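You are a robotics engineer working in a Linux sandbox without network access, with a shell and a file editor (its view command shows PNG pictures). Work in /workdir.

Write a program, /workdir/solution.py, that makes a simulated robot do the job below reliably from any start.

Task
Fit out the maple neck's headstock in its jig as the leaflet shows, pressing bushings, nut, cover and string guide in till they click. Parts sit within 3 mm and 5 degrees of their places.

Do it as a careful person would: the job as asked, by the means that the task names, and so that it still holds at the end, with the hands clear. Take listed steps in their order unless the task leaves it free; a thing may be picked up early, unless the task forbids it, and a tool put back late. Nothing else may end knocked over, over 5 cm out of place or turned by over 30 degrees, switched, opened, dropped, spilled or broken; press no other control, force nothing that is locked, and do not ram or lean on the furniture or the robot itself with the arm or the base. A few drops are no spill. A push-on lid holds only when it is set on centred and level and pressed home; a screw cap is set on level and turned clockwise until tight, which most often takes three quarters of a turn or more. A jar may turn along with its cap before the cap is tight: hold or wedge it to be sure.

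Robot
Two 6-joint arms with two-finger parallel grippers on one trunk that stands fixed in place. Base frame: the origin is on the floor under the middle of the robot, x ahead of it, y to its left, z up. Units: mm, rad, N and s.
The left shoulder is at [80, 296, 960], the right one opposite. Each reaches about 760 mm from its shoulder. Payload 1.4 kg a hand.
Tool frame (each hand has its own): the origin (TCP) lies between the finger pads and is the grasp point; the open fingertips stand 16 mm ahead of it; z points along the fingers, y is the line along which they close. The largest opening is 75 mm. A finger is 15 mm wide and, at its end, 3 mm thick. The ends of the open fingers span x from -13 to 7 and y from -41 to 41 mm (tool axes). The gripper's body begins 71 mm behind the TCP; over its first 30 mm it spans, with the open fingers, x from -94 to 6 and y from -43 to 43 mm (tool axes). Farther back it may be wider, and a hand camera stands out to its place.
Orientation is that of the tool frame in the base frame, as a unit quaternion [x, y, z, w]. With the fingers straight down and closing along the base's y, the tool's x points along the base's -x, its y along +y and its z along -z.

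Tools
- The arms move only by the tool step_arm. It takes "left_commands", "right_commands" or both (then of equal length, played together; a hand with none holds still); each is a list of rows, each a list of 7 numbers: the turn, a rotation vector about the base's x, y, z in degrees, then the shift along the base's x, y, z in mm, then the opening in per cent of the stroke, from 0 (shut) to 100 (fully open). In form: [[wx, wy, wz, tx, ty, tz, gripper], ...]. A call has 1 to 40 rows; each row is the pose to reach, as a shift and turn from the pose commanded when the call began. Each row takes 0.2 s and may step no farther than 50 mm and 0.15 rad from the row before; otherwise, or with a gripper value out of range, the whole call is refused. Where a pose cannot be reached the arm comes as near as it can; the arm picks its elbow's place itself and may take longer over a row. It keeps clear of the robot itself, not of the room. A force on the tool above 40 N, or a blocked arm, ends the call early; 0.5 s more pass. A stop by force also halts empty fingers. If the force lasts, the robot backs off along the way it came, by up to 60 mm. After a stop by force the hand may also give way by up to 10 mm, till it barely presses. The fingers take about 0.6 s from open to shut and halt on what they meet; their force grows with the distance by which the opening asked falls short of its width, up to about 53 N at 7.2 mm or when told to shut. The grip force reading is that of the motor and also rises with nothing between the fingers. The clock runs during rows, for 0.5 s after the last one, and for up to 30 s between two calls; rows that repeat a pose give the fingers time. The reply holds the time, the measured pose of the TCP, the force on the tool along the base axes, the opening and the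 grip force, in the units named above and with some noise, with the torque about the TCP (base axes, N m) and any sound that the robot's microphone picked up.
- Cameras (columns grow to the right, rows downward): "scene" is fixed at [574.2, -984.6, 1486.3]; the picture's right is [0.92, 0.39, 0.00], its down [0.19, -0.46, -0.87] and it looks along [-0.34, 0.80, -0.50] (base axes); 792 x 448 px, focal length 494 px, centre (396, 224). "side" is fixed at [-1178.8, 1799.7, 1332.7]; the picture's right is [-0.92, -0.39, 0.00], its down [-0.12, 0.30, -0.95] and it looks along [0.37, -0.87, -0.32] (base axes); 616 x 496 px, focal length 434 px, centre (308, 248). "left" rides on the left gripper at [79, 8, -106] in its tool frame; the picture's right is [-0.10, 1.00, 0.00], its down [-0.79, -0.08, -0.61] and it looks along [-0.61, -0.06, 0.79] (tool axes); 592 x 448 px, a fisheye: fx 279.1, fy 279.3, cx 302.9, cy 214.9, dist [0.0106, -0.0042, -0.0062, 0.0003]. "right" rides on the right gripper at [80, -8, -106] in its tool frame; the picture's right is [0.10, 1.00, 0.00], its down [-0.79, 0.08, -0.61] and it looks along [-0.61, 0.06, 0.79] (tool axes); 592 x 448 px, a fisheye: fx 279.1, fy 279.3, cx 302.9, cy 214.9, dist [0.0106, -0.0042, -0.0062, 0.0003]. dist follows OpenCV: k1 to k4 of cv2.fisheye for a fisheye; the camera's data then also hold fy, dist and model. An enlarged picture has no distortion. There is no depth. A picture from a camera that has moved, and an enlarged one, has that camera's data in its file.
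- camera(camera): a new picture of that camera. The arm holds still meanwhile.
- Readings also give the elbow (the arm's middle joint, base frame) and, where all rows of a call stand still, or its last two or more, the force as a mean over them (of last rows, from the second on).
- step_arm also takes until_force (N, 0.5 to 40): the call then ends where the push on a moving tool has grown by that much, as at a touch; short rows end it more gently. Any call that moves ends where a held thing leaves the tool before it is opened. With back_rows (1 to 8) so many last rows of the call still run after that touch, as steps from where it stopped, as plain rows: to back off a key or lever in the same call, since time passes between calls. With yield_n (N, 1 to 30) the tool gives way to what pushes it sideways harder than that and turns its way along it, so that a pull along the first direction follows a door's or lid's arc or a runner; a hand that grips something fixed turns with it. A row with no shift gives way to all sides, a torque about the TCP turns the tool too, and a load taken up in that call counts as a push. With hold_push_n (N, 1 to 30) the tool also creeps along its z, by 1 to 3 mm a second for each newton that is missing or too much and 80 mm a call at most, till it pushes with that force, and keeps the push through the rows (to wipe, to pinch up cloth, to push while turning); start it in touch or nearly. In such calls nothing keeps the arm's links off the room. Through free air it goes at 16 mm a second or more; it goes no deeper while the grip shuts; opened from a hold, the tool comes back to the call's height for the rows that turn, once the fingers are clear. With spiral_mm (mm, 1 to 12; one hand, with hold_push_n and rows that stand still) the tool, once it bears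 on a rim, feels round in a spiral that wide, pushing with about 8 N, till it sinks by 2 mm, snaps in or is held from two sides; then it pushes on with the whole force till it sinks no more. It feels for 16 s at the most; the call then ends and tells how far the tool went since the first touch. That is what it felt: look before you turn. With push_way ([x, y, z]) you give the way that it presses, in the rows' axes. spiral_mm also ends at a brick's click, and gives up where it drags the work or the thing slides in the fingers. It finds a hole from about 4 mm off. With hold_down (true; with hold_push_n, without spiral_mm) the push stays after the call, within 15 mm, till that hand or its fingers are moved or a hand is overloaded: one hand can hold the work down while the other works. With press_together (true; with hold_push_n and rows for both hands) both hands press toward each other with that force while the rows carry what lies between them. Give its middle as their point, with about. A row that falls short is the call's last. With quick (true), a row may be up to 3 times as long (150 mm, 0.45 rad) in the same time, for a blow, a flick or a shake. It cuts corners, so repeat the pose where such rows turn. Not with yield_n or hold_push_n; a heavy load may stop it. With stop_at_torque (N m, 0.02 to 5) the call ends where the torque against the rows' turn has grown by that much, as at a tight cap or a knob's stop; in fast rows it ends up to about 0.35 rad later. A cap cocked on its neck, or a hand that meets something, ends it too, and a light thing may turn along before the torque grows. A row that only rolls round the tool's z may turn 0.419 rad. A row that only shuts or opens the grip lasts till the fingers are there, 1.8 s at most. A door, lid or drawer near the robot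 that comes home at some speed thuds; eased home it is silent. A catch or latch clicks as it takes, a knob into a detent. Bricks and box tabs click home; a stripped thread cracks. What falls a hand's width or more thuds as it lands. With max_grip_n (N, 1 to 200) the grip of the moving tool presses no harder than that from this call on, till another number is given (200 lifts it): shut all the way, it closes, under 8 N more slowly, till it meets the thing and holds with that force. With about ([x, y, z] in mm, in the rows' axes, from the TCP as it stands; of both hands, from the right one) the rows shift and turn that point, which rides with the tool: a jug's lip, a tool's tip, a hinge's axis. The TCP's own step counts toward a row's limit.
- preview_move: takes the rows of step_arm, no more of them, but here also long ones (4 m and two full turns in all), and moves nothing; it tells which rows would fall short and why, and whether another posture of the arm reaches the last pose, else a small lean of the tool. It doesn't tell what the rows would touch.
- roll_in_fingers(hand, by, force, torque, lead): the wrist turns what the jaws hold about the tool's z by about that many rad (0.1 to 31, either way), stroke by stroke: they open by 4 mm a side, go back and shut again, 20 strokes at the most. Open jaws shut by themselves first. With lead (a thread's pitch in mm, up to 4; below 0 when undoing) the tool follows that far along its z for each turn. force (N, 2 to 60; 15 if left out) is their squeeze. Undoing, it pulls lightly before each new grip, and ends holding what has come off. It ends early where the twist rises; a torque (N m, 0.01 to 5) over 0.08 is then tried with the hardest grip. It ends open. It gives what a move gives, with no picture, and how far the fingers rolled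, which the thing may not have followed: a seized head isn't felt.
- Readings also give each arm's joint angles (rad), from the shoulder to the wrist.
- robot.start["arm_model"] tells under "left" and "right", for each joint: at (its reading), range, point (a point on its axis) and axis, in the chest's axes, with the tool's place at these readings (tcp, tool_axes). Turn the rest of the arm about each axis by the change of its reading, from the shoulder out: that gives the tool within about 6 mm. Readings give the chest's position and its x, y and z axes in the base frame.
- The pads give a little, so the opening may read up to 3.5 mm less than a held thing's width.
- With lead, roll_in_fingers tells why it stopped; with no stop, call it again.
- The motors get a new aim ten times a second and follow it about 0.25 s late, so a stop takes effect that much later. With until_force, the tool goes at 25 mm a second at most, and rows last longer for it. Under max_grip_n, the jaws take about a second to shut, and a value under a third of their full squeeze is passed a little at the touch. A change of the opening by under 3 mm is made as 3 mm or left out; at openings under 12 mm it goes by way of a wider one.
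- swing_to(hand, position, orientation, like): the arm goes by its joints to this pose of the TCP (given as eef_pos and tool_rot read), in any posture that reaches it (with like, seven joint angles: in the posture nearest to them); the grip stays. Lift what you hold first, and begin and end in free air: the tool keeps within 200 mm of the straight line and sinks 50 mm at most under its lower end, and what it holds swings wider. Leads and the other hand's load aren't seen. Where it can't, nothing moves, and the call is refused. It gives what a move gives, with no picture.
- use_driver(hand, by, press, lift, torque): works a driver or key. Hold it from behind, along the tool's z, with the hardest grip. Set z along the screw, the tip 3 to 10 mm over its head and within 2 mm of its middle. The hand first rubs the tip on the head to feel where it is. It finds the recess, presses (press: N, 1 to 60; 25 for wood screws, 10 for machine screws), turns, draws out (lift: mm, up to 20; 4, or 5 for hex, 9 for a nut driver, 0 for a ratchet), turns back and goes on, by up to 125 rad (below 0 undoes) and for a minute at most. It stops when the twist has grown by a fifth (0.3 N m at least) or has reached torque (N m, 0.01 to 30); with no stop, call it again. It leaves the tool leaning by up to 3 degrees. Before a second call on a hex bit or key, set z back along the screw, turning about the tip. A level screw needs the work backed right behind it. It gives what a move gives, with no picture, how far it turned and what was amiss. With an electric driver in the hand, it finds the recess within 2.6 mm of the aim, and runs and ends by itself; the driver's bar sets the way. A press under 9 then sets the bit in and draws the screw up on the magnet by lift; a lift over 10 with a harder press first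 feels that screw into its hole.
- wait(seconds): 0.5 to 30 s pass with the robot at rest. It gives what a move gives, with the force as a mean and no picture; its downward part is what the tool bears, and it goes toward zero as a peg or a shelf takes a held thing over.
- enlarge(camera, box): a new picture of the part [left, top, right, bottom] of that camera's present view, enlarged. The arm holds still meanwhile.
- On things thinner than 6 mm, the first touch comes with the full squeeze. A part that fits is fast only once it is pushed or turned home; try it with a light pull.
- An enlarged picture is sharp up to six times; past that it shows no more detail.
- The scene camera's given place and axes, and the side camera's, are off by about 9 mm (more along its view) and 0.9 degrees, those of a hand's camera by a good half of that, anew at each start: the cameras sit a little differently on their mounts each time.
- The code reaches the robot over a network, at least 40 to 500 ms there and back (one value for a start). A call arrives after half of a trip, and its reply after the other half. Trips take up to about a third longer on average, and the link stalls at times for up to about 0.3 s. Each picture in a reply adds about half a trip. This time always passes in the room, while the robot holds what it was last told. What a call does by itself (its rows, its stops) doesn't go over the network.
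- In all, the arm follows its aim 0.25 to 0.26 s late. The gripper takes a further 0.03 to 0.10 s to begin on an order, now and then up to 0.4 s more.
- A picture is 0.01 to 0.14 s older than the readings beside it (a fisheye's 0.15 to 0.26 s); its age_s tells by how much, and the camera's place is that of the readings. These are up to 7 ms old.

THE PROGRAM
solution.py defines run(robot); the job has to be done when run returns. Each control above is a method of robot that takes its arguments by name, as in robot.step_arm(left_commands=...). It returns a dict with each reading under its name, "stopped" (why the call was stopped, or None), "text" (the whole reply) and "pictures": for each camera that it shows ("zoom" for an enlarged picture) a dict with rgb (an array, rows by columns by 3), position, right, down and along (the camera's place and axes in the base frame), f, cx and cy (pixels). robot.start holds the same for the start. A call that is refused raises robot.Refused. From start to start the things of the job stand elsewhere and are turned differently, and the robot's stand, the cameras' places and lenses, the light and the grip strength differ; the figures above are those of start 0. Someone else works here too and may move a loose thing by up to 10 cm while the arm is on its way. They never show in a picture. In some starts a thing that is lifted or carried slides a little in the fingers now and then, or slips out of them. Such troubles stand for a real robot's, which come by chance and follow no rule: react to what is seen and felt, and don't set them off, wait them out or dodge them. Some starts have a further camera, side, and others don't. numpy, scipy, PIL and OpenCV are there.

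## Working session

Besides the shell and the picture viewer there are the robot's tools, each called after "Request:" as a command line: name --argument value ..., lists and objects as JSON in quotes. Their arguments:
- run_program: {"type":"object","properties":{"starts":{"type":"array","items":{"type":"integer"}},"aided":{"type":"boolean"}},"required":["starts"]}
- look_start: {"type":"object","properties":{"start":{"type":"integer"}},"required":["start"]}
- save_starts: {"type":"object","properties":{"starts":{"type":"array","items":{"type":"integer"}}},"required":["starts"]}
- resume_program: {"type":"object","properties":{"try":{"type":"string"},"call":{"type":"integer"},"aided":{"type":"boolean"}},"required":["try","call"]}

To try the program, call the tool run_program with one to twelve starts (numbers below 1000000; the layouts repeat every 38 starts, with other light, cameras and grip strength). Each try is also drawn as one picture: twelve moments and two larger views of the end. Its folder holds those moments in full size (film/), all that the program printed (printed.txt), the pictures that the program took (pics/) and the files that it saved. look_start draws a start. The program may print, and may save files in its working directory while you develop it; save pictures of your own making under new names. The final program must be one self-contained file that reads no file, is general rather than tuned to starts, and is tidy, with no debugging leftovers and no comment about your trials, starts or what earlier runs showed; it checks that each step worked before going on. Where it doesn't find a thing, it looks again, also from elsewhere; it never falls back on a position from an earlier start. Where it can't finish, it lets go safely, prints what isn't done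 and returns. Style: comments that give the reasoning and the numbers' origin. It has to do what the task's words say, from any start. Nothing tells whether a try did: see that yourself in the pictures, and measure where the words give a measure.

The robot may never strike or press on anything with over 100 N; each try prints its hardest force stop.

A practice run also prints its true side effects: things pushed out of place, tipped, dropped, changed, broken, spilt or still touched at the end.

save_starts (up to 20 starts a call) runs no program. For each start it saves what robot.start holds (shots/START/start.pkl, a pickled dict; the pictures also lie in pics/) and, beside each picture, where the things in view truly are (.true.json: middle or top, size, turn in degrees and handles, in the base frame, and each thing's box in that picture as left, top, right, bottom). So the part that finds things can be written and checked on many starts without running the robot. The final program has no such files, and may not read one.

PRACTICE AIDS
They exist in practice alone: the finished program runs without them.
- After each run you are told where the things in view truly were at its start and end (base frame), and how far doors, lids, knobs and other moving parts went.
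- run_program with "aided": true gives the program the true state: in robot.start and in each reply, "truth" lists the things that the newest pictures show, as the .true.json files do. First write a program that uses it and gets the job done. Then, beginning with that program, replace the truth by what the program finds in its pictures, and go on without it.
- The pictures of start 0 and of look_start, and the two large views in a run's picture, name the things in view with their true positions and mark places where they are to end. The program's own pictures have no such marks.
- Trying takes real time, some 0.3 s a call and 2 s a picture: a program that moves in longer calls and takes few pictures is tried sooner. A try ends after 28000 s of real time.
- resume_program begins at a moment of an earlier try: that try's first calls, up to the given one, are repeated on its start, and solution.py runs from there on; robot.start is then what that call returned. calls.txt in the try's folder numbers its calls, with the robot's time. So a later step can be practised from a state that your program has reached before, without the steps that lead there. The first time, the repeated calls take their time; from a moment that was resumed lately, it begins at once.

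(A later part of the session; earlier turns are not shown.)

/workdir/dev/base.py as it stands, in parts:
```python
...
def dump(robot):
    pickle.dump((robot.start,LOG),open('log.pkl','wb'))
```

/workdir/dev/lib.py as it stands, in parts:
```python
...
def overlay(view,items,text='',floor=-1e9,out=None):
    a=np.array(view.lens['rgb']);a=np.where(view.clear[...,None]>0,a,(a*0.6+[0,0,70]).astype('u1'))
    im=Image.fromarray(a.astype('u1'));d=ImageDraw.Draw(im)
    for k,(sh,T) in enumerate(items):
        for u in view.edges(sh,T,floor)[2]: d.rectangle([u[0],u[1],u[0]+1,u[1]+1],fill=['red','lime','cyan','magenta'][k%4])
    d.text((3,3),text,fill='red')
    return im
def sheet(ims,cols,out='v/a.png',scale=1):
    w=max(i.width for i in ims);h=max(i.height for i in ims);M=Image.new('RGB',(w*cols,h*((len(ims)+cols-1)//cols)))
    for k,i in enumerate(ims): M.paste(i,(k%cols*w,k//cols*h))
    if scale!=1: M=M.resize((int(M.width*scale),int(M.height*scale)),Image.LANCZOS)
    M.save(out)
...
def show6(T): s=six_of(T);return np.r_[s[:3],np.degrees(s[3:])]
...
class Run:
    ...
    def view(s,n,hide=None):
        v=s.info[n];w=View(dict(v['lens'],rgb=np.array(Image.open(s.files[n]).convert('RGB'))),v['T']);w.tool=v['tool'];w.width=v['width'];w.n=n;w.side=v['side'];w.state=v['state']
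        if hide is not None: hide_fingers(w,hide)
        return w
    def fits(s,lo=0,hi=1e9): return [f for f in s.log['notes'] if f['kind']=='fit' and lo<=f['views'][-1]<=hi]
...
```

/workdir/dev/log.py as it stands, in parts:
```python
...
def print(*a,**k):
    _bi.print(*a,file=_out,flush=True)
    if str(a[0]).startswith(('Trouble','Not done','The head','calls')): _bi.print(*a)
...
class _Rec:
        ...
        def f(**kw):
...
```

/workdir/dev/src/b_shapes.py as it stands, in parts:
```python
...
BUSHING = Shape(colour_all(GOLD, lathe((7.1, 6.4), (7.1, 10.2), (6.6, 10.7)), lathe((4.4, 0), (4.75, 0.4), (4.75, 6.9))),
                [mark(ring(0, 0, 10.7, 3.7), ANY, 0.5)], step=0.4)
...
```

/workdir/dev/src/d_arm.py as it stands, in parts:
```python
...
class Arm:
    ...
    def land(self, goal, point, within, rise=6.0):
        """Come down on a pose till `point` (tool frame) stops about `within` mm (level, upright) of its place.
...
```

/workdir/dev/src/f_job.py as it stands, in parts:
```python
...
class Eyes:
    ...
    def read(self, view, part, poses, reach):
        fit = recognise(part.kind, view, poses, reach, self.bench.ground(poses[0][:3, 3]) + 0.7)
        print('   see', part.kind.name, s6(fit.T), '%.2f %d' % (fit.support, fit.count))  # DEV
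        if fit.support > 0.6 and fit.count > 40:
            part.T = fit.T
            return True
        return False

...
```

```bash
cd /workdir && for s in 3 13 18 2 12; do echo == $s; grep -v "stops so far: [0-9]*$" runs/044_start$s/dev.txt | grep -n "MISHAP the bushing is no" -B7 -A60 | awk '/MISHAP/{m=1} !m||/^[0-9]*.move|scan|MISHAP|see bushing.* (0\.[5-9]|1\.0)[0-9]* /{print} m&&/move/{exit}' | cut -c1-150; done
```

```text
== 3
176-move bushing [501.58 203.68 751.76  -0.    -0.02   0.51] cost 2.06 left [398.83  -6.51 739.44   0.     0.   -45.  ] False tilt 5
177-   see bushing [501.11 204.23 751.75   0.03   0.06   0.51] 0.99 156
178-   land 3 [ 1.36 -0.09  0.76] [ 0.16 -0.33 -0.05]
179-   grip [-1.41 -0.1  -0.66] 13.0
180-   held [-0.2  -0.   -0.   -0.54  2.52 -0.  ] 0.96 107
181-move bushing [398.77  -5.75 739.44   0.     0.   -45.  ] cost 0.84 right [ 636.06 -211.84  778.31   -0.     -0.05  -74.48] True tilt 30
182-   see bushing [391.17   1.93 739.44  -0.     0.   -45.  ] 0.00 160
183:MISHAP the bushing is no longer where it was
184-scan right [393.1   -9.27 740.  ] 20
194-scan left [513.06  89.42 740.  ] 19
197-   see bushing [359.32 -92.84 740.    -0.04   0.05  -0.01] 0.86 154
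198-move bushing [359.32 -92.84 740.    -0.04   0.05  -0.01] cost 0.84 right [ 636.06 -211.84  778.31   -0.03   -0.04  -14.48] True tilt 30
== 13
289-move bushing [514.71 164.69 752.05   0.01   0.07   1.55] cost 1.58 left [400.47   2.23 739.27   0.     0.   -45.  ] False tilt 5
290-   see bushing [512.37 165.34 752.04   0.02   0.07   1.56] 0.98 155
291-   land 5 [-0.91 -1.31  0.31] [ 1.1  -1.09  1.55]
292-   grip [ 0.92 -1.28 -0.39] 13.2
293-   held [ 1.72 -0.11 -0.05 -7.57  0.5  -0.  ] 0.89 105
294-move bushing [399.42   4.08 739.27   0.     0.   -45.  ] cost 0.34 right [ 599.89 -250.36  778.25   -0.03    0.    -88.61] True tilt 20
295-   see bushing [390.73  10.92 739.27   0.    -0.   -45.  ] 0.00 155
296:MISHAP the bushing is no longer where it was
297-scan left [395.7    2.96 740.  ] 26
298-   see bushing [434.2  -67.34 740.    -0.01  -0.05   0.  ] 0.94 154
299-move bushing [434.2  -67.34 740.    -0.01  -0.05   0.  ] cost 0.34 right [ 599.89 -250.36  778.25   -0.02    0.01  -28.61] True tilt 20
== 18
390-move bushing [466.82 243.98 751.75   0.    -0.02   1.65] cost 1.61 left [365.51   0.78 739.53   0.     0.     0.  ] False tilt 0
391-   see bushing [465.75 244.52 751.74   0.06   0.01   1.65] 0.98 159
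392-   land 3 [-1.23 -0.11 -0.59] [ 0.79  0.65 -0.38]
393-   grip [ 0.82 -0.92  0.59] 13.0
394-   held [ 0.92 -1.37  0.01  2.57  0.09 -0.  ] 0.89 97
395-move bushing [367.48  -0.34 739.53   0.     0.     0.  ] cost 0.26 right [ 569.81 -326.3   778.68    0.17   -0.18  -28.31] True tilt 15
396-   see bushing [363.24   9.14 739.53   0.    -0.    -0.  ] 0.00 152
397:MISHAP the bushing is no longer where it was
398-scan right [363.24  -1.02 740.  ] 21
399-   see bushing [377.68 -73.65 739.99  -0.02  -0.04   0.  ] 0.97 160
400-move bushing [377.68 -73.65 739.99  -0.02  -0.04   0.  ] cost 0.26 right [ 569.81 -326.3   778.68    0.15   -0.2   -13.31] True tilt 15
== 2
378-   press 19 [ 0.27  0.02 -3.81] False tilt 20
379-   #590 heard: snap
380-   press 25 [-2.38 -0.16 -7.25] True tilt 20
381-   line [ 0.93 -0.01  0.65  0.02 -0.07  0.06] 0.95 86
382-   seated bushing [-0.1  -0.34 -0.08 -0.64  0.79 -0.  ] 1.00 51
383-move bushing [516.48 281.48 751.81  -0.03  -0.01   1.77] cost 1.76 left [407.72   1.97 739.47   0.     0.    30.  ] False tilt 5
384-   see bushing [516.57 285.78 752.29  -0.21  -6.98   1.78] 0.35 171
385:MISHAP the bushing is no longer where it was
386-scan left [514.89 284.31 740.  ] 14
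387-   see bushing [514.61 282.1  751.83   0.     0.    -0.  ] 0.97 164
388-move bushing [514.61 282.1  751.83   0.     0.    -0.  ] cost 1.85 left [407.72   1.97 739.47   0.     0.    45.  ] False tilt 5
== 12
369-move bushing [411.29 242.29 751.8   -0.04   0.06   0.48] cost 1.28 left [322.93  18.58 739.24   0.     0.   -30.  ] False tilt 5
370-   see bushing [410.89 242.64 751.79   0.04   0.07   0.49] 0.97 156
371-   land 1 [-0.45  0.28  0.36] [0. 0. 0.]
372-   grip [ 0.47  0.16 -0.41] 13.0
373-   held [ 0.73 -0.2  -0.03  0.2   2.03 -0.  ] 0.97 107
374-move bushing [323.57  17.84 739.24   0.     0.   -30.  ] cost 0.07 right [ 536.61 -286.46  777.98    0.1     0.08  -89.46] True tilt 5
375-   see bushing [316.78  26.93 739.24  -0.    -0.   -30.  ] 0.00 154
376:MISHAP the bushing is no longer where it was
377-scan left [319.92  18.43 740.  ] 30
378-   see bushing [272.72   6.12 740.     0.01  -0.    -0.  ] 0.90 176
379-move bushing [272.72   6.12 740.     0.01  -0.    -0.  ] cost 0.07 right [ 536.61 -286.46  777.98    0.1     0.07  -74.46] True tilt 5
```

```bash
cd /workdir && grep -v "stops so far: [0-9]*$" runs/044_start0/dev.txt | grep -n "MISHAP" -B5 -A7 | head -20 | cut -c1-170; cat > /tmp/t.py <<'E'
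exec(open('dev/lib.py').read())
ims=[]
for d,lo,hi in (('runs/044_start0',520,560),('runs/044_start3',492,503)):
    R=Run(d)
    for n in R.log['notes']:
        if n['kind']=='run' and lo<=n['n']<=hi and n['side']=='left': print(n['n'],n['who'][1],'q-aim',n['q']-n['aims'][-1],n['q'],show6(n['tool']),R.log['calls'][n['n']-1][2]['left_width'])
    for n in [n for n in R.info if lo<=n<=hi+4][:3]:
        fs=[f for f in R.fits(n,n) if f['shape']=='BUSHING']
        ims.append(overlay(R.view(n,1.5),[(BUSHING,f['T']) for f in fs[-1:]],'%s %d'%(d,n)))
sheet(ims,3,scale=.85)
E
python3 /tmp/t.py | awk 'NR<9 || NR>16'
```

```text
330-   line [ 1.44 -0.44  0.51 -0.12 -0.1   0.09] 0.95 92
331-   seated bushing [-0.14 -0.43 -0.05 -0.37  0.16  0.  ] 1.00 49
332-move bushing [503.77 318.47 751.94  -0.     0.06   0.93] cost 1.70 left [395.64  -2.83 739.57   0.     0.    30.  ] False tilt 5
333-   see bushing [503.49 319.02 751.94   0.02   0.01   0.94] 0.95 154
334-   land 14 [-1.99 -0.14 -8.7 ] [-3.5  -0.34 -3.5 ]
335:MISHAP the left hand is kept from its place
336-scan left [504.88 320.49 740.  ] 24
337-   see bushing [493.15 321.41 751.95  -0.01  -0.    -0.14] 0.49 173
338-   see bushing [589.87 396.09 797.12   3.05  10.22   0.09] 0.20 197
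339-   see bushing [590.07 370.17 797.21   3.91  10.5   -0.2 ] 0.34 200
340-   see bushing [751.17  70.54 740.95  -1.04 -13.07   0.01] 0.29 170
341-   see bushing [587.97 324.58 796.43  -0.01   0.    -0.09] 0.20 111
342-   see bushing [648.16  85.56 740.    -0.01  -0.03   0.01] 0.29 159
527 travel q-aim [-0.01 -0.01 -0.    0.01  0.01  0.01] [ 0.03  0.83  1.35  0.86  1.47 -1.31] [502.9  320.   800.   105.97 140.58  -5.02] 23.9
529 move q-aim [-0.   -0.01 -0.01  0.01 -0.01  0.01] [ 0.03  0.87  1.37  0.8   1.48 -1.31] [502.1  320.44 776.94 106.29 140.72  -5.15] 23.9
530 land q-aim [-0.01  0.03 -0.01  0.02 -0.01  0.01] [ 0.03  0.88  1.38  0.78  1.47 -1.31] [502.06 321.09 768.72 105.68 141.01  -5.45] 23.9
531 land q-aim [-0.01  0.04 -0.01  0.02 -0.01  0.01] [ 0.03  0.89  1.37  0.79  1.47 -1.31] [501.58 321.38 769.26 105.89 141.28  -5.63] 23.9
532 land q-aim [-0.01  0.03 -0.01  0.01 -0.02  0.01] [ 0.03  0.88  1.37  0.79  1.47 -1.31] [504.15 320.05 773.55 105.67 140.6   -5.27] 23.9
533 land q-aim [-0.01  0.01 -0.02  0.02 -0.01  0.01] [ 0.04  0.86  1.37  0.79  1.48 -1.3 ] [508.52 319.85 780.99 105.19 140.16  -3.85] 23.9
534 land q-aim [-0.01  0.   -0.01  0.02 -0.01  0.01] [ 0.03  0.85  1.39  0.78  1.47 -1.3 ] [503.71 319.86 780.27 105.3  140.32  -4.35] 23.9
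535 land q-aim [-0.01  0.   -0.02  0.04 -0.01  0.01] [ 0.03  0.86  1.38  0.79  1.47 -1.31] [504.05 320.32 780.03 105.36 140.41  -4.73] 23.9
544 move q-aim [-0.    0.03  0.01 -0.01 -0.    0.01] [ 0.04  0.8   1.35  0.85  1.48 -1.3 ] [505.82 320.46 809.76 105.26 140.04  -3.19] 23.9
545 grip q-aim [-0.    0.03  0.01 -0.01 -0.    0.01] [ 0.04  0.8   1.35  0.85  1.48 -1.3 ] [505.92 320.46 809.86 105.26 140.04  -3.19] 23.9
546 travel q-aim [-0.01  0.01  0.02 -0.02 -0.01 -0.  ] [-0.04  0.6   1.09  1.26  1.55 -0.08] [458.71 321.55 957.45  -0.9  174.56  -0.44] 23.9
558 travel q-aim [-0.01 -0.01  0.02 -0.02  0.    0.01] [-0.21  0.67  1.01  1.3   1.54 -0.25] [458.79 395.62 953.58  -0.59 174.99  -0.51] 23.9
493 travel q-aim [-0.01 -0.   -0.03  0.01  0.01  0.01] [ 0.07  0.9   1.22  0.94  1.49 -1.26] [520.36 299.92 800.52 106.12 140.14  -4.68] 24.1
495 move q-aim [-0.01 -0.   -0.02  0.01 -0.01  0.  ] [ 0.07  0.93  1.26  0.87  1.49 -1.26] [519.18 300.56 777.99 106.29 140.12  -4.56] 24.1
496 land q-aim [-0.01  0.04 -0.02  0.01 -0.01  0.01] [ 0.07  0.94  1.27  0.84  1.49 -1.26] [517.4  302.42 768.67 105.93 140.71  -4.78] 24.1
497 land q-aim [-0.01  0.04 -0.03  0.02 -0.01  0.01] [ 0.08  0.94  1.27  0.85  1.49 -1.26] [516.55 298.62 770.04 106.19 140.66  -5.28] 24.1
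498 land q-aim [-0.01  0.04 -0.02  0.01 -0.01  0.  ] [ 0.07  0.94  1.28  0.85  1.49 -1.26] [516.03 300.47 769.81 106.21 140.65  -4.94] 24.1
499 land q-aim [-0.01  0.03 -0.01  0.01 -0.01  0.01] [ 0.07  0.93  1.28  0.84  1.49 -1.25] [516.02 299.67 771.35 105.8  140.54  -4.93] 24.1
500 grip q-aim [-0.01  0.03 -0.01  0.   -0.01  0.  ] [ 0.08  0.93  1.28  0.84  1.49 -1.26] [516.13 299.13 771.43 106.28 140.33  -4.58] 10.7
501 move q-aim [-0.01  0.03  0.   -0.02 -0.01  0.  ] [ 0.07  0.9   1.24  0.91  1.49 -1.26] [520.54 299.65 795.93 106.27 139.65  -4.08] 10.7
502 travel q-aim [-0.01 -0.01 -0.01  0.   -0.01 -0.01] [ 0.46  0.74  1.64  0.64  1.5  -0.87] [423.73 148.46 771.86 106.44 140.11  -4.74] 10.7
503 move q-aim [-0.01 -0.01 -0.01 -0.   -0.01 -0.01] [ 0.46  0.77  1.65  0.6   1.51 -0.87] [425.01 149.3  756.77 106.19 140.18  -4.57] 10.7
```

View /workdir/v/a.png

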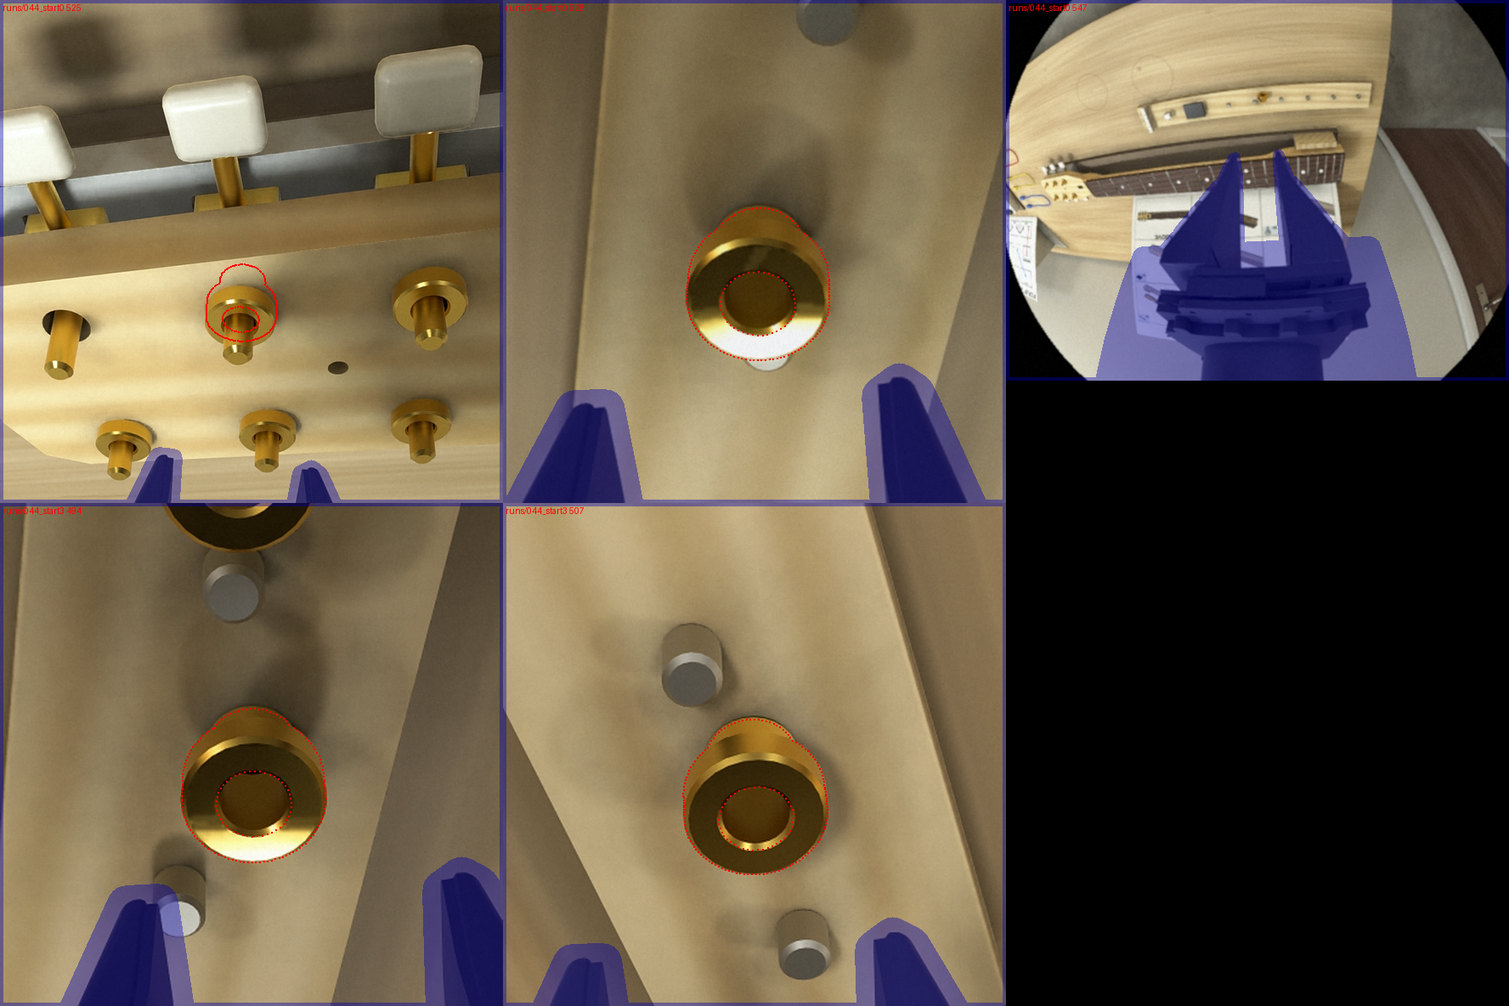

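```bash
cd /workdir && cat > /tmp/t.py <<'E'
import pickle,glob,numpy as np
np.set_printoptions(precision=1,suppress=True,linewidth=200)
rows=[]
for d in sorted(glob.glob('runs/044_*')):
    L=pickle.load(open(d+'/log.pkl','rb'))
    for n in L['notes']:
        if n['kind']=='run' and n['who'][1]=='land':
            A=n['aims'];e=(n['q']-A[-1])*1000
            # last motion of aims
            d_=np.diff(A,axis=0);s=np.zeros(6);tr=np.zeros(6)
            for j in range(6):
                k=np.nonzero(np.abs(d_[:,j])>1e-6)[0][-1];s[j]=np.sign(d_[k,j])
                m=k
                while m>=0 and d_[m,j]*s[j]>=0: m-=1
                tr[j]=abs(A[-1,j]-A[m+1,j])*1000
            rows.append((d[-7:],n['side'],n['who'][2],e,s,tr,n['q'],n['J']))
pickle.dump(rows,open('/tmp/land.pkl','wb'))
print(len(rows))
for side in ('right','left'):
  for d in sorted({r[0] for r in rows}):
    R=[r for r in rows if r[0]==d and r[1]==side and r[2]!='press']
    if len(R)<8: continue
    E=np.array([r[3] for r in R]);S=np.array([r[4] for r in R])
    out=''
    for j in range(5):
        for s in (1,-1):
            e=E[S[:,j]==s,j]
            out+=(' %5.1f±%3.1f(%2d)'%(np.median(e),1.48*np.median(abs(e-np.median(e))),len(e)) if len(e)>2 else ' '*14)
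        out+=' |'
    print(side[0],d,out)
E
python3 /tmp/t.py
```

```text
1329
r _start0   -5.5±1.1(55)               | -17.0±3.3(36)  25.4±7.2(19) |  -5.9±5.9(19)  11.7±5.2(36) |  -7.1±4.5(36)  10.8±8.9(19) | -10.5±3.0(55)               |
r _start2   -6.8±2.5(100)               | -16.8±4.7(65)  24.6±4.9(35) |  -8.4±6.5(35)   6.6±7.6(65) |  -7.4±6.2(65)  13.3±6.2(35) |  -7.6±3.1(100)               |
r _start3   -5.2±1.7(52)               | -16.3±3.2(35)  27.4±2.0(17) | -10.1±4.8(18)  12.6±4.7(34) | -13.2±4.9(34)  15.6±4.3(18) |  -7.2±3.4(52)               |
r _start6   -6.1±2.2(92)               | -17.2±5.5(64)  25.0±3.8(28) | -10.0±8.4(35)  11.8±7.1(57) |  -8.9±6.1(57)  11.7±9.7(35) |  -7.8±3.1(92)               |
r _start9   -5.5±1.5(20)               | -13.7±2.6(10)  22.7±2.1(10) |  -3.5±2.5(12)   9.0±4.1( 8) |  -7.7±2.7( 8)  10.2±5.2(12) |  -9.9±2.3(20)               |
r start12   -6.1±1.7(93)               | -15.8±6.3(46)  20.7±6.5(47) |  -5.5±6.1(51)  10.3±8.4(42) | -10.9±6.5(42)  10.5±6.9(51) | -10.1±2.4(93)               |
r start13   -5.9±2.0(93)               | -15.4±4.0(75)  24.8±4.2(18) |  -7.3±6.1(18)   7.1±5.8(75) | -10.5±5.1(75)  12.3±6.0(18) |  -7.2±2.7(93)               |
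r start14   -5.4±1.9(90)               | -18.1±5.5(67)  24.4±4.4(23) |  -9.0±6.7(23)   8.6±5.7(67) | -10.4±7.4(67)  16.6±5.2(23) |  -8.8±3.0(90)               |
r start15   -5.6±1.8(25)               | -13.4±2.9(10)  22.3±2.3(15) |  -9.5±4.6(18)  11.3±4.6( 7) |  -8.9±4.3( 7)  10.8±4.6(18) |  -7.3±2.1(25)               |
r start16   -6.1±2.1(81)               | -12.5±3.1(55)  26.2±5.1(26) | -14.0±4.6(29)   6.1±7.1(52) |  -8.8±4.3(52)  16.2±5.5(29) |  -7.7±2.4(81)               |
r start18   -4.4±1.9(88)               | -17.1±4.2(67)  23.7±2.3(21) |  -4.2±4.8(21)   9.8±5.6(67) | -12.3±4.9(67)   9.0±6.1(21) |  -9.8±2.9(88)               |
r start19   -4.2±1.7(68)               | -15.2±3.5(44)  24.6±7.3(24) |  -9.6±5.2(25)   7.8±8.2(43) |  -8.2±4.7(43)   8.5±4.3(25) |  -9.3±1.7(68)               |
l _start0   -6.5±2.0(31)               | -14.2±3.4(16)   2.8±4.9(15) | -16.0±4.4(15)  10.7±4.8(16) | -14.3±8.7(16)  21.0±7.1(15) | -11.2±3.3(31)               |
l _start2   -7.3±1.8(24)               | -18.0±5.4(10)  25.4±3.5(14) |  -9.1±5.6(15)  11.2±9.2( 9) | -14.2±6.9( 9)  16.1±3.7(15) | -10.0±1.7(24)               |
l _start3   -9.4±3.4(23)               |  -2.9±6.1(11)  32.7±7.3(12) | -17.7±10.7(12)  -7.9±13.6(11) |  -7.3±6.0(11)  14.2±6.6(12) |  -7.2±3.3(23)               |
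l _start6   -7.4±1.6(35)               | -12.7±5.0(14)  34.0±6.9(21) | -18.5±11.2(21)   2.4±11.0(14) | -14.0±5.0(14)  16.0±4.1(21) |  -4.0±3.3(35)               |
l start12   -3.6±1.3(16)               | -17.4±2.3(12)  27.2±5.9( 4) |  -6.7±2.7( 7)   9.6±2.6( 9) | -11.2±5.1( 9)  12.6±3.1( 7) |  -8.1±2.2(16)               |
l start13   -6.1±1.4(19)               | -21.6±7.9( 7)  26.4±3.8(12) |  -4.1±6.5(12)  17.8±8.0( 7) | -15.5±8.8( 7)  11.3±5.2(12) |  -6.9±2.2(19)               |
l start14   -5.8±2.2(18)               | -12.6±6.4( 8)  27.6±5.4(10) |  -8.9±2.1(10)   3.9±3.2( 8) |  -8.4±4.3( 8)  10.5±5.2(10) | -10.1±2.1(18)               |
l start15   -6.3±1.5( 9)               |                26.9±3.3( 7) |  -7.0±4.3( 9)               |                10.6±4.2( 9) |  -6.4±1.2( 9)               |
l start16   -4.8±2.4(10)               | -12.9±4.2(10)               |                10.3±1.9( 8) | -13.5±1.2( 8)               |  -9.7±1.4(10)               |
l start18   -4.5±0.5(13)               | -17.0±6.1( 4)  22.0±1.3( 9) |  -4.6±2.9(11)               |                12.6±1.8(11) | -10.6±1.2(13)               |
l start19   -6.0±1.2(10)               | -12.6±3.6( 7)  25.4±2.5( 3) |  -3.4±0.7( 5)   9.2±5.8( 5) | -11.8±3.9( 5)  11.5±1.0( 5) | -10.2±1.7(10)               |
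```

```bash
cd /workdir && cat > /tmp/t.py <<'E'
import pickle,glob,numpy as np
np.set_printoptions(precision=1,suppress=True,linewidth=200)
for d in ('runs/044_start3','runs/044_start0','runs/044_start6'):
    L=pickle.load(open(d+'/log.pkl','rb'))
    print(d,[i+1 for i,c in enumerate(L['calls']) if c[2].get('stopped')])
    for n in L['notes']:
        if n['kind']=='run' and n['side']=='left' and n['who'][2]=='park': print(n['n'],(n['q']-n['aims'][-1])*1000,end=';')
    print()
    rel=[c for c in L['calls'] if c[2].get('stopped')][0][2]['text'];print([l for l in rel.split('\n') if 'stop' in l])
E
python3 /tmp/t.py
```

```text
runs/044_start3 [366]
70 [ -5.9  15.9 -13.1  -4.6  -5.3   2.9];226 [-5.4 12.7 -9.1 -9.  -6.2 -0.5];257 [-7.5  7.2 -5.5 -6.1  2.2  5. ];279 [-10.1   2.3   7.6   1.5   6.2   4.8];330 [ -5.8  16.6 -12.7  -9.    4.2   4.7];388 [ -8.7  13.9  -3.5 -18.1   5.3   5.7];454 [ -9.1  19.5  -8.2 -19.2   5.7   7.9];523 [-10.9  29.6 -18.4 -18.3   3.3   3.6];
['stops so far: 1', 'stopped in row 2 (right hand): the arm was blocked (hand on something outside); the commanded pose is now the measured one']
runs/044_start0 [312]
70 [ -7.   10.6  -8.4  13.3 -10.3   5.8];234 [-3.6  8.2 -3.9 -7.3 -5.9 -3.4];265 [-7.8  7.9 -1.7 -8.  -4.1  0.8];334 [ -5.8  11.2  -0.6 -12.2 -10.    7. ];382 [ -8.7  12.    3.5 -18.2 -12.9   2.3];434 [ -5.6  11.7   1.7 -16.3   8.3   5.4];486 [-10.   11.5   0.4 -18.   -3.5   4.5];580 [-7.1 13.6  0.3  0.3  5.7  6. ];623 [ -8.9   7.8   6.5 -16.4   6.2   4.2];661 [-7.5  7.6  8.8 -1.   8.1  3.4];
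['stops so far: 1', 'stopped in row 2 (right hand): the arm was blocked (hand on something outside); the commanded pose is now the measured one']
runs/044_start6 [211, 433]
70 [-2.4 12.5 -1.6 -9.9 -4.1  8.2];235 [ -7.1  12.6  -4.7 -11.3  -3.4  -4.1];285 [ -4.   11.6  -6.7  -9.9 -10.4  -1.1];322 [-5.2 10.  -8.1 -3.4  3.4  9.1];388 [ -4.   10.9  -6.4 -11.    5.9   8.2];454 [ -2.1  20.2 -11.8 -18.6   4.7  12. ];526 [ -5.1  19.2  -7.4 -19.3   9.7  15.3];578 [ -2.6  20.3 -13.5 -15.   11.7  19.7];631 [ -7.2  23.5 -16.  -15.3   9.7  12.9];743 [ -6.1  22.5 -15.2  -1.2   9.6  12.2];
['stopped in row 8 (left hand): the held thing left the tool; the commanded pose is now the measured one']
```

```bash
cd /workdir && for d in runs/044_* runs/042_* runs/036_*; do awk -v d=$d '/^move/{m=$2} /   held/{h=$0} /SLID/{print d,m,h,$0}' $d/dev.txt; done | sed 's/runs.//; s/  */ /g' | cut -c1-190; grep -h "neck \(right\|left\) \[" runs/044_*/dev.txt | awk '{gsub(/[\[\]]/," "); if (($3*$3+$4*$4+$5*$5)>9) print}' | head -30
```

```text
044_start0 bushing held [ 1.04 -3.22 -0.02 0.89 0.29 -0. ] 0.93 134 SLID [ 0.54 -1.68 -0.6 0.02 0.11 -0. ] 0.97 135
044_start13 string held [ 2.38 1.41 -0.09 2.67 0.69 -0. ] 0.90 126 SLID [ 1.21 0.64 0.75 2.8 0.56 -0. ] 0.88 125
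044_start14 machine held [-1.16 -0.06 -0.06 1.64 1.17 -1.15] 0.66 173 SLID [-1.16 -0.08 -0.08 1.7 1.22 -1.15] 0.68 173
044_start18 machine held [ 0.48 0.91 0.01 -0.61 -0.62 -2.04] 0.23 137 SLID [ 0.64 0.33 -6.12 -2.39 7.68 0.77] 0.88 169
044_start18 bushing held [ 1.75 2.31 -0.1 3.72 -8.07 0.01] 0.77 127 SLID [ 0.51 0.96 0.6 4.15 -8.48 -0.01] 0.71 121
044_start2 machine held [-0.24 -0.43 -0.13 0.15 -3.68 -0.27] 0.60 172 SLID [ 0.3 0.07 -0.97 -0.44 0.88 0.5 ] 0.63 174
044_start2 nut held [ 1.73 0.19 -0. -1.57 -1.84 0.01] 0.69 81 SLID [ 0.08 0.01 0.61 -0. -1.13 0.05] 0.64 80
044_start2 truss held [ 4.61 0.25 0.03 -0.61 -0.64 0.2 ] 0.96 106 SLID [ 1.51 -0.03 1.48 -0.62 -0.84 0.24] 1.00 106
044_start3 bushing held [ 1.04 -2.98 0.06 1.09 0.33 -0. ] 0.97 121 SLID [ 0.75 -2.11 -0.37 0.64 0.21 -0. ] 0.99 121
044_start6 string held [-0.12 0.05 -0.04 1.31 3.41 0. ] 0.52 140 SLID [-0.04 0.14 -0.08 1.3 3.42 0. ] 0.52 140
042_start10 truss held [-0.69 -0.08 -0.11 -0.37 -0.39 -0.69] 0.69 106 SLID [ 0.53 -0. -1.28 -0.17 -0.09 -0.21] 0.91 107
042_start14 machine held [-0.37 -0.15 -0.03 1.37 2.26 0.35] 0.63 168 SLID [ 0.02 -0.25 0.38 1.31 2.24 0.51] 0.65 171
042_start17 machine held [ 0.88 -0.43 0.01 0.56 0.56 0.59] 0.67 172 SLID [-0.34 -0.07 -1.33 0.88 0.3 -0.18] 0.71 174
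042_start17 machine held [ 0.37 -0.06 -0.05 -0.07 -0.3 -0.04] 0.65 173 SLID [-0.29 0.07 -0.85 0.06 0.02 -0.14] 0.66 174
042_start2 machine held [ 1.08 -0.11 -0.34 2.52 10.47 -1.19] 0.32 163 SLID [ 0.61 -0.04 -6.67 2.09 10.58 -0.42] 0.79 184
042_start2 machine held [ 0.04 1.52 -0.04 -3.32 2.74 1.67] 0.69 182 SLID [ 1.55 -0.29 2.65 -0.19 1.2 1.19] 0.68 180
042_start6 machine held [-2.48 -0.27 -0.03 0.79 4.43 -2.55] 0.65 171 SLID [-0.56 -0.13 1.53 0.49 3.69 -2.48] 0.66 169
036_start0 machine held [ 2.53 1.86 0.2 -0.79 0.24 -0.82] 0.82 168 SLID [ 1.21 0.69 1.41 -0.4 0.82 -0.38] 0.83 169
036_start0 machine held [-0.04 -0.17 0.09 0.29 0.83 -0.93] 0.56 156 SLID [ 0.23 0.06 0.27 -0.1 1.03 0.2 ] 0.71 156
036_start2 machine held [ 2.61 0.93 0.14 -0.56 0.83 -1.48] 0.90 147 SLID [ 2.61 0.93 0.14 -0.56 0.83 -1.48] 0.90 147
036_start2 machine held [-0.61 0.18 0.04 -0.16 0.94 0.25] 0.66 161 SLID [ 0.02 -0.04 0.7 -0.07 0.58 0.18] 0.65 161
036_start3 machine held [-3.73 0.2 -0.24 -0.15 -6.68 -0.19] 0.82 112 SLID [-0.6 0.34 -2.91 0.14 -7.31 -0.07] 0.81 110
036_start3 machine held [ 5.9 0.16 -0.24 -0.33 9.88 0.22] 0.93 103 SLID [ 5.9 0.16 -0.24 -0.33 9.88 0.22] 0.93 103
036_start3 machine held [ 1.06 0.21 -0.22 0.52 -1.22 0.49] 0.67 171 SLID [-1.08 0.35 -2.73 -0.58 0.1 0.61] 0.74 177
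036_start3 machine held [ 1.12 -0.1 -0.17 -0.26 3.4 1.07] 0.56 116 SLID [ 1.58 -0.16 -4.22 0.16 2.42 1.02] 0.96 141
036_start3 machine held [ 5.18 0.23 -0.22 -0.02 5.75 -0.68] 0.93 139 SLID [ 5.18 0.23 -0.22 -0.02 5.75 -0.68] 0.93 139
036_start3 machine held [-0.13 -0.63 -0.13 0.58 3.19 -0.9 ] 0.68 173 SLID [-0.83 -1. -1.05 0.76 3.66 -1.06] 0.69 177
036_start3 machine held [ 0.61 -0.19 -0.26 0.09 6.9 -0.38] 0.64 174 SLID [-0.42 -0.22 -1.5 -0.1 7.59 -0.31] 0.66 178
036_start3 machine held [ 1.85 0.26 -0.14 0.44 2.17 0.26] 0.64 179 SLID [-0.49 0.27 -3.11 -0.51 3.68 0.36] 0.67 180
036_start3 machine held [-1.32 -0.05 -0.11 -0.05 0.84 0.06] 0.68 171 SLID [-1.78 -0.08 -0.63 -0.09 1.15 0.05] 0.68 170
036_start3 machine held [-1.09 -0.43 -0.05 1.34 0.91 -0.05] 0.69 175 SLID [-1.1 -0.44 -0.06 1.34 0.92 -0.05] 0.69 175
036_start3 machine held [ 0.66 -0.1 -0.19 -0.75 5.48 -2.07] 0.62 167 SLID [-0.42 -0.64 -1.55 -0.54 6.11 -2.5 ] 0.59 170
036_start3 machine held [ 1.32 0.04 -0.22 0.35 -0.18 0.13] 0.68 145 SLID [ 2.17 0.46 -0.87 0.05 -0.49 -0.07] 0.71 146
036_start3 machine held [ 4.35 -0.16 -0.25 1.1 3.02 -0.26] 0.81 144 SLID [ 2.28 -0.02 -0.6 0.68 -1.43 -0.16] 0.83 139
036_start3 machine held [ 3.87 0.02 -0.17 0.5 3.39 -0.14] 0.85 143 SLID [ 1.64 -0.02 -0.08 0.54 -0.44 -0.09] 0.87 135
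036_start3 machine held [-0.21 1.19 -0.4 -2.6 -9.5 1.78] 0.48 155 SLID [-0.43 0.22 -4.02 -0.35 0.48 0.64] 0.72 177
036_start6 machine held [-1.09 -0.18 -0.02 -0.97 2.89 -0.91] 0.60 163 SLID [-0.5 0.07 0.65 -1.1 2.57 -0.73] 0.61 163
036_start6 machine held [-1.07 0.06 -0.08 -0.26 -2.8 -0.56] 0.68 151 SLID [-0.79 0.09 0.11 -0.5 -3.14 -0.73] 0.68 155
   neck right  -0.08  3.29  4.51  0.72 -0.41  0.1   0.96 167 w 43.2
   neck right   0.59  2.88  5.95 -0.59  0.04 -0.06  0.89 249 w 61.9
   neck left   0.26  3.21  1.34 -0.23  0.21  0.03  0.79 242 w 73.1
   neck right   0.03 -0.44  7.16 -0.57 -0.1  -0.28  0.87 246 w 62.6
   neck right  -0.45 -1.15  5.81 -0.54 -0.19 -0.18  0.92 206 w 61.9
   neck right  -1.18 -0.98  6.32 -0.47 -0.73 -0.19  0.89 207 w 61.7
   neck right  -1.3  -0.65  6.12 -0.46 -0.55 -0.15  0.88 208 w 61.7
   neck right  -0.91  0.28  6.23 -0.63 -0.13 -0.11  0.93 235 w 62.5
   neck right  -1.13  0.41  6.18 -0.73 -0.05 -0.07  0.88 233 w 61.8
   neck right  -0.69 -0.35  6.25 -0.52  0.03 -0.13  0.92 252 w 61.6
   neck right  -0.73 -0.33  6.02 -0.61  0.03 -0.16  0.94 248 w 61.6
   neck right  -0.83  0.8   6.08 -0.56  0.08 -0.21  0.93 251 w 61.6
```

```bash
cd /workdir && for d in runs/044_*; do echo $d $(grep -h "   down\|^neck \[" $d/dev.txt | awk '{gsub(/[\[\]]/," "); if($1=="down") printf "down %.1f/%.1f ",$2,$3; else printf "-> %s %s %s (%s); ",$2,$3,$4,$8}'); done; grep -h rehearse runs/044_*/dev.txt | awk '{gsub(/[\[\]]/," "); if ($8>0.3) print}'
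```

```text
runs/044_start0 down 13.5/8.7 -> -1.59 -0.16 0.33 (1.00);
runs/044_start12 down 6.9/0.0 -> 1.11 0.94 2.83 (0.39); down 7.1/0.0 -> -1.75 -0.63 6.9 (1.00); down 1.2/0.0 -> -0.47 0.71 0.55 (1.00);
runs/044_start13 down 10.3/6.5 -> -0.39 -0.16 0.72 (0.99);
runs/044_start14 down 12.9/7.6 -> 0.21 0.01 1.1 (0.99);
runs/044_start15 down 6.7/0.0 -> -1.06 -1.41 7.3 (0.99); down 6.4/0.0 -> -1.07 -1.43 7.03 (0.99); down 6.3/0.0 -> -1.16 -1.16 7.13 (0.98); down 6.7/0.0 -> -0.68 -0.43 6.62 (0.99);
runs/044_start16 down 6.5/0.0 -> 0.78 -0.07 0.76 (0.99);
runs/044_start18 down 3.7/3.3 -> 0.52 -0.22 1.04 (0.99);
runs/044_start19 down 6.7/0.0 -> -1.65 -0.2 6.72 (1.00); down 6.7/0.0 -> -1.74 0.61 6.97 (0.99); down 6.8/0.0 -> 0.08 -0.07 0.28 (0.99);
runs/044_start2 down 11.8/7.6 -> -0.68 -0.03 0.37 (0.98);
runs/044_start3 down 10.5/6.5 -> -0.41 -0.27 0.71 (0.99);
runs/044_start6 down 12.9/7.6 -> 0.55 -0.06 0.49 (0.98);
runs/044_start9 down 6.5/0.0 -> -1.78 -0.75 6.87 (0.99); down 6.7/0.0 -> -1.57 -0.03 6.73 (0.99); down 6.3/0.0 -> -2. 0.71 6.83 (0.98); down 6.5/0.0 -> -1.57 0. 6.74 (0.98);
   rehearse   0.85 -2.27  0.94  0.82  0.75  0.26  0.60 227
   rehearse   0.42  2.17 -0.3   0.08  1.64 -0.06  0.71 248
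   rehearse   0.67  2.05  0.03  0.03  1.57 -0.03  0.69 255
   rehearse   0.75  0.22  0.26  0.11 -0.11  0.03  0.99 163
   rehearse   1.39 -0.21 -0.02  0.06  0.09 -0.12  0.97 213
   rehearse   0.53  0.15 -0.13  0.08  0.08 -0.04  0.97 165
   rehearse   0.18 -0.3  -0.23 -0.02 -0.04 -0.14  0.99 225
   rehearse   2.81  0.47  0.28  0.08 -0.05 -0.01  0.90 177
   rehearse   0.25 -0.1  -0.08 -0.08  0.06 -0.01  0.97 199
   rehearse   0.72  0.33  0.15  0.2  -0.13  0.    0.99 139
   rehearse   1.49 -0.17 -0.06  0.07 -0.04  0.08  0.95 216
   rehearse   0.57 -1.95  0.94  1.39 -0.17 -0.17  0.57 231
   rehearse   0.39 -2.25  0.78  1.31  0.37  0.27  0.62 252
   rehearse   0.11 -0.19 -0.03  0.04  0.15  0.04  0.98 191
```

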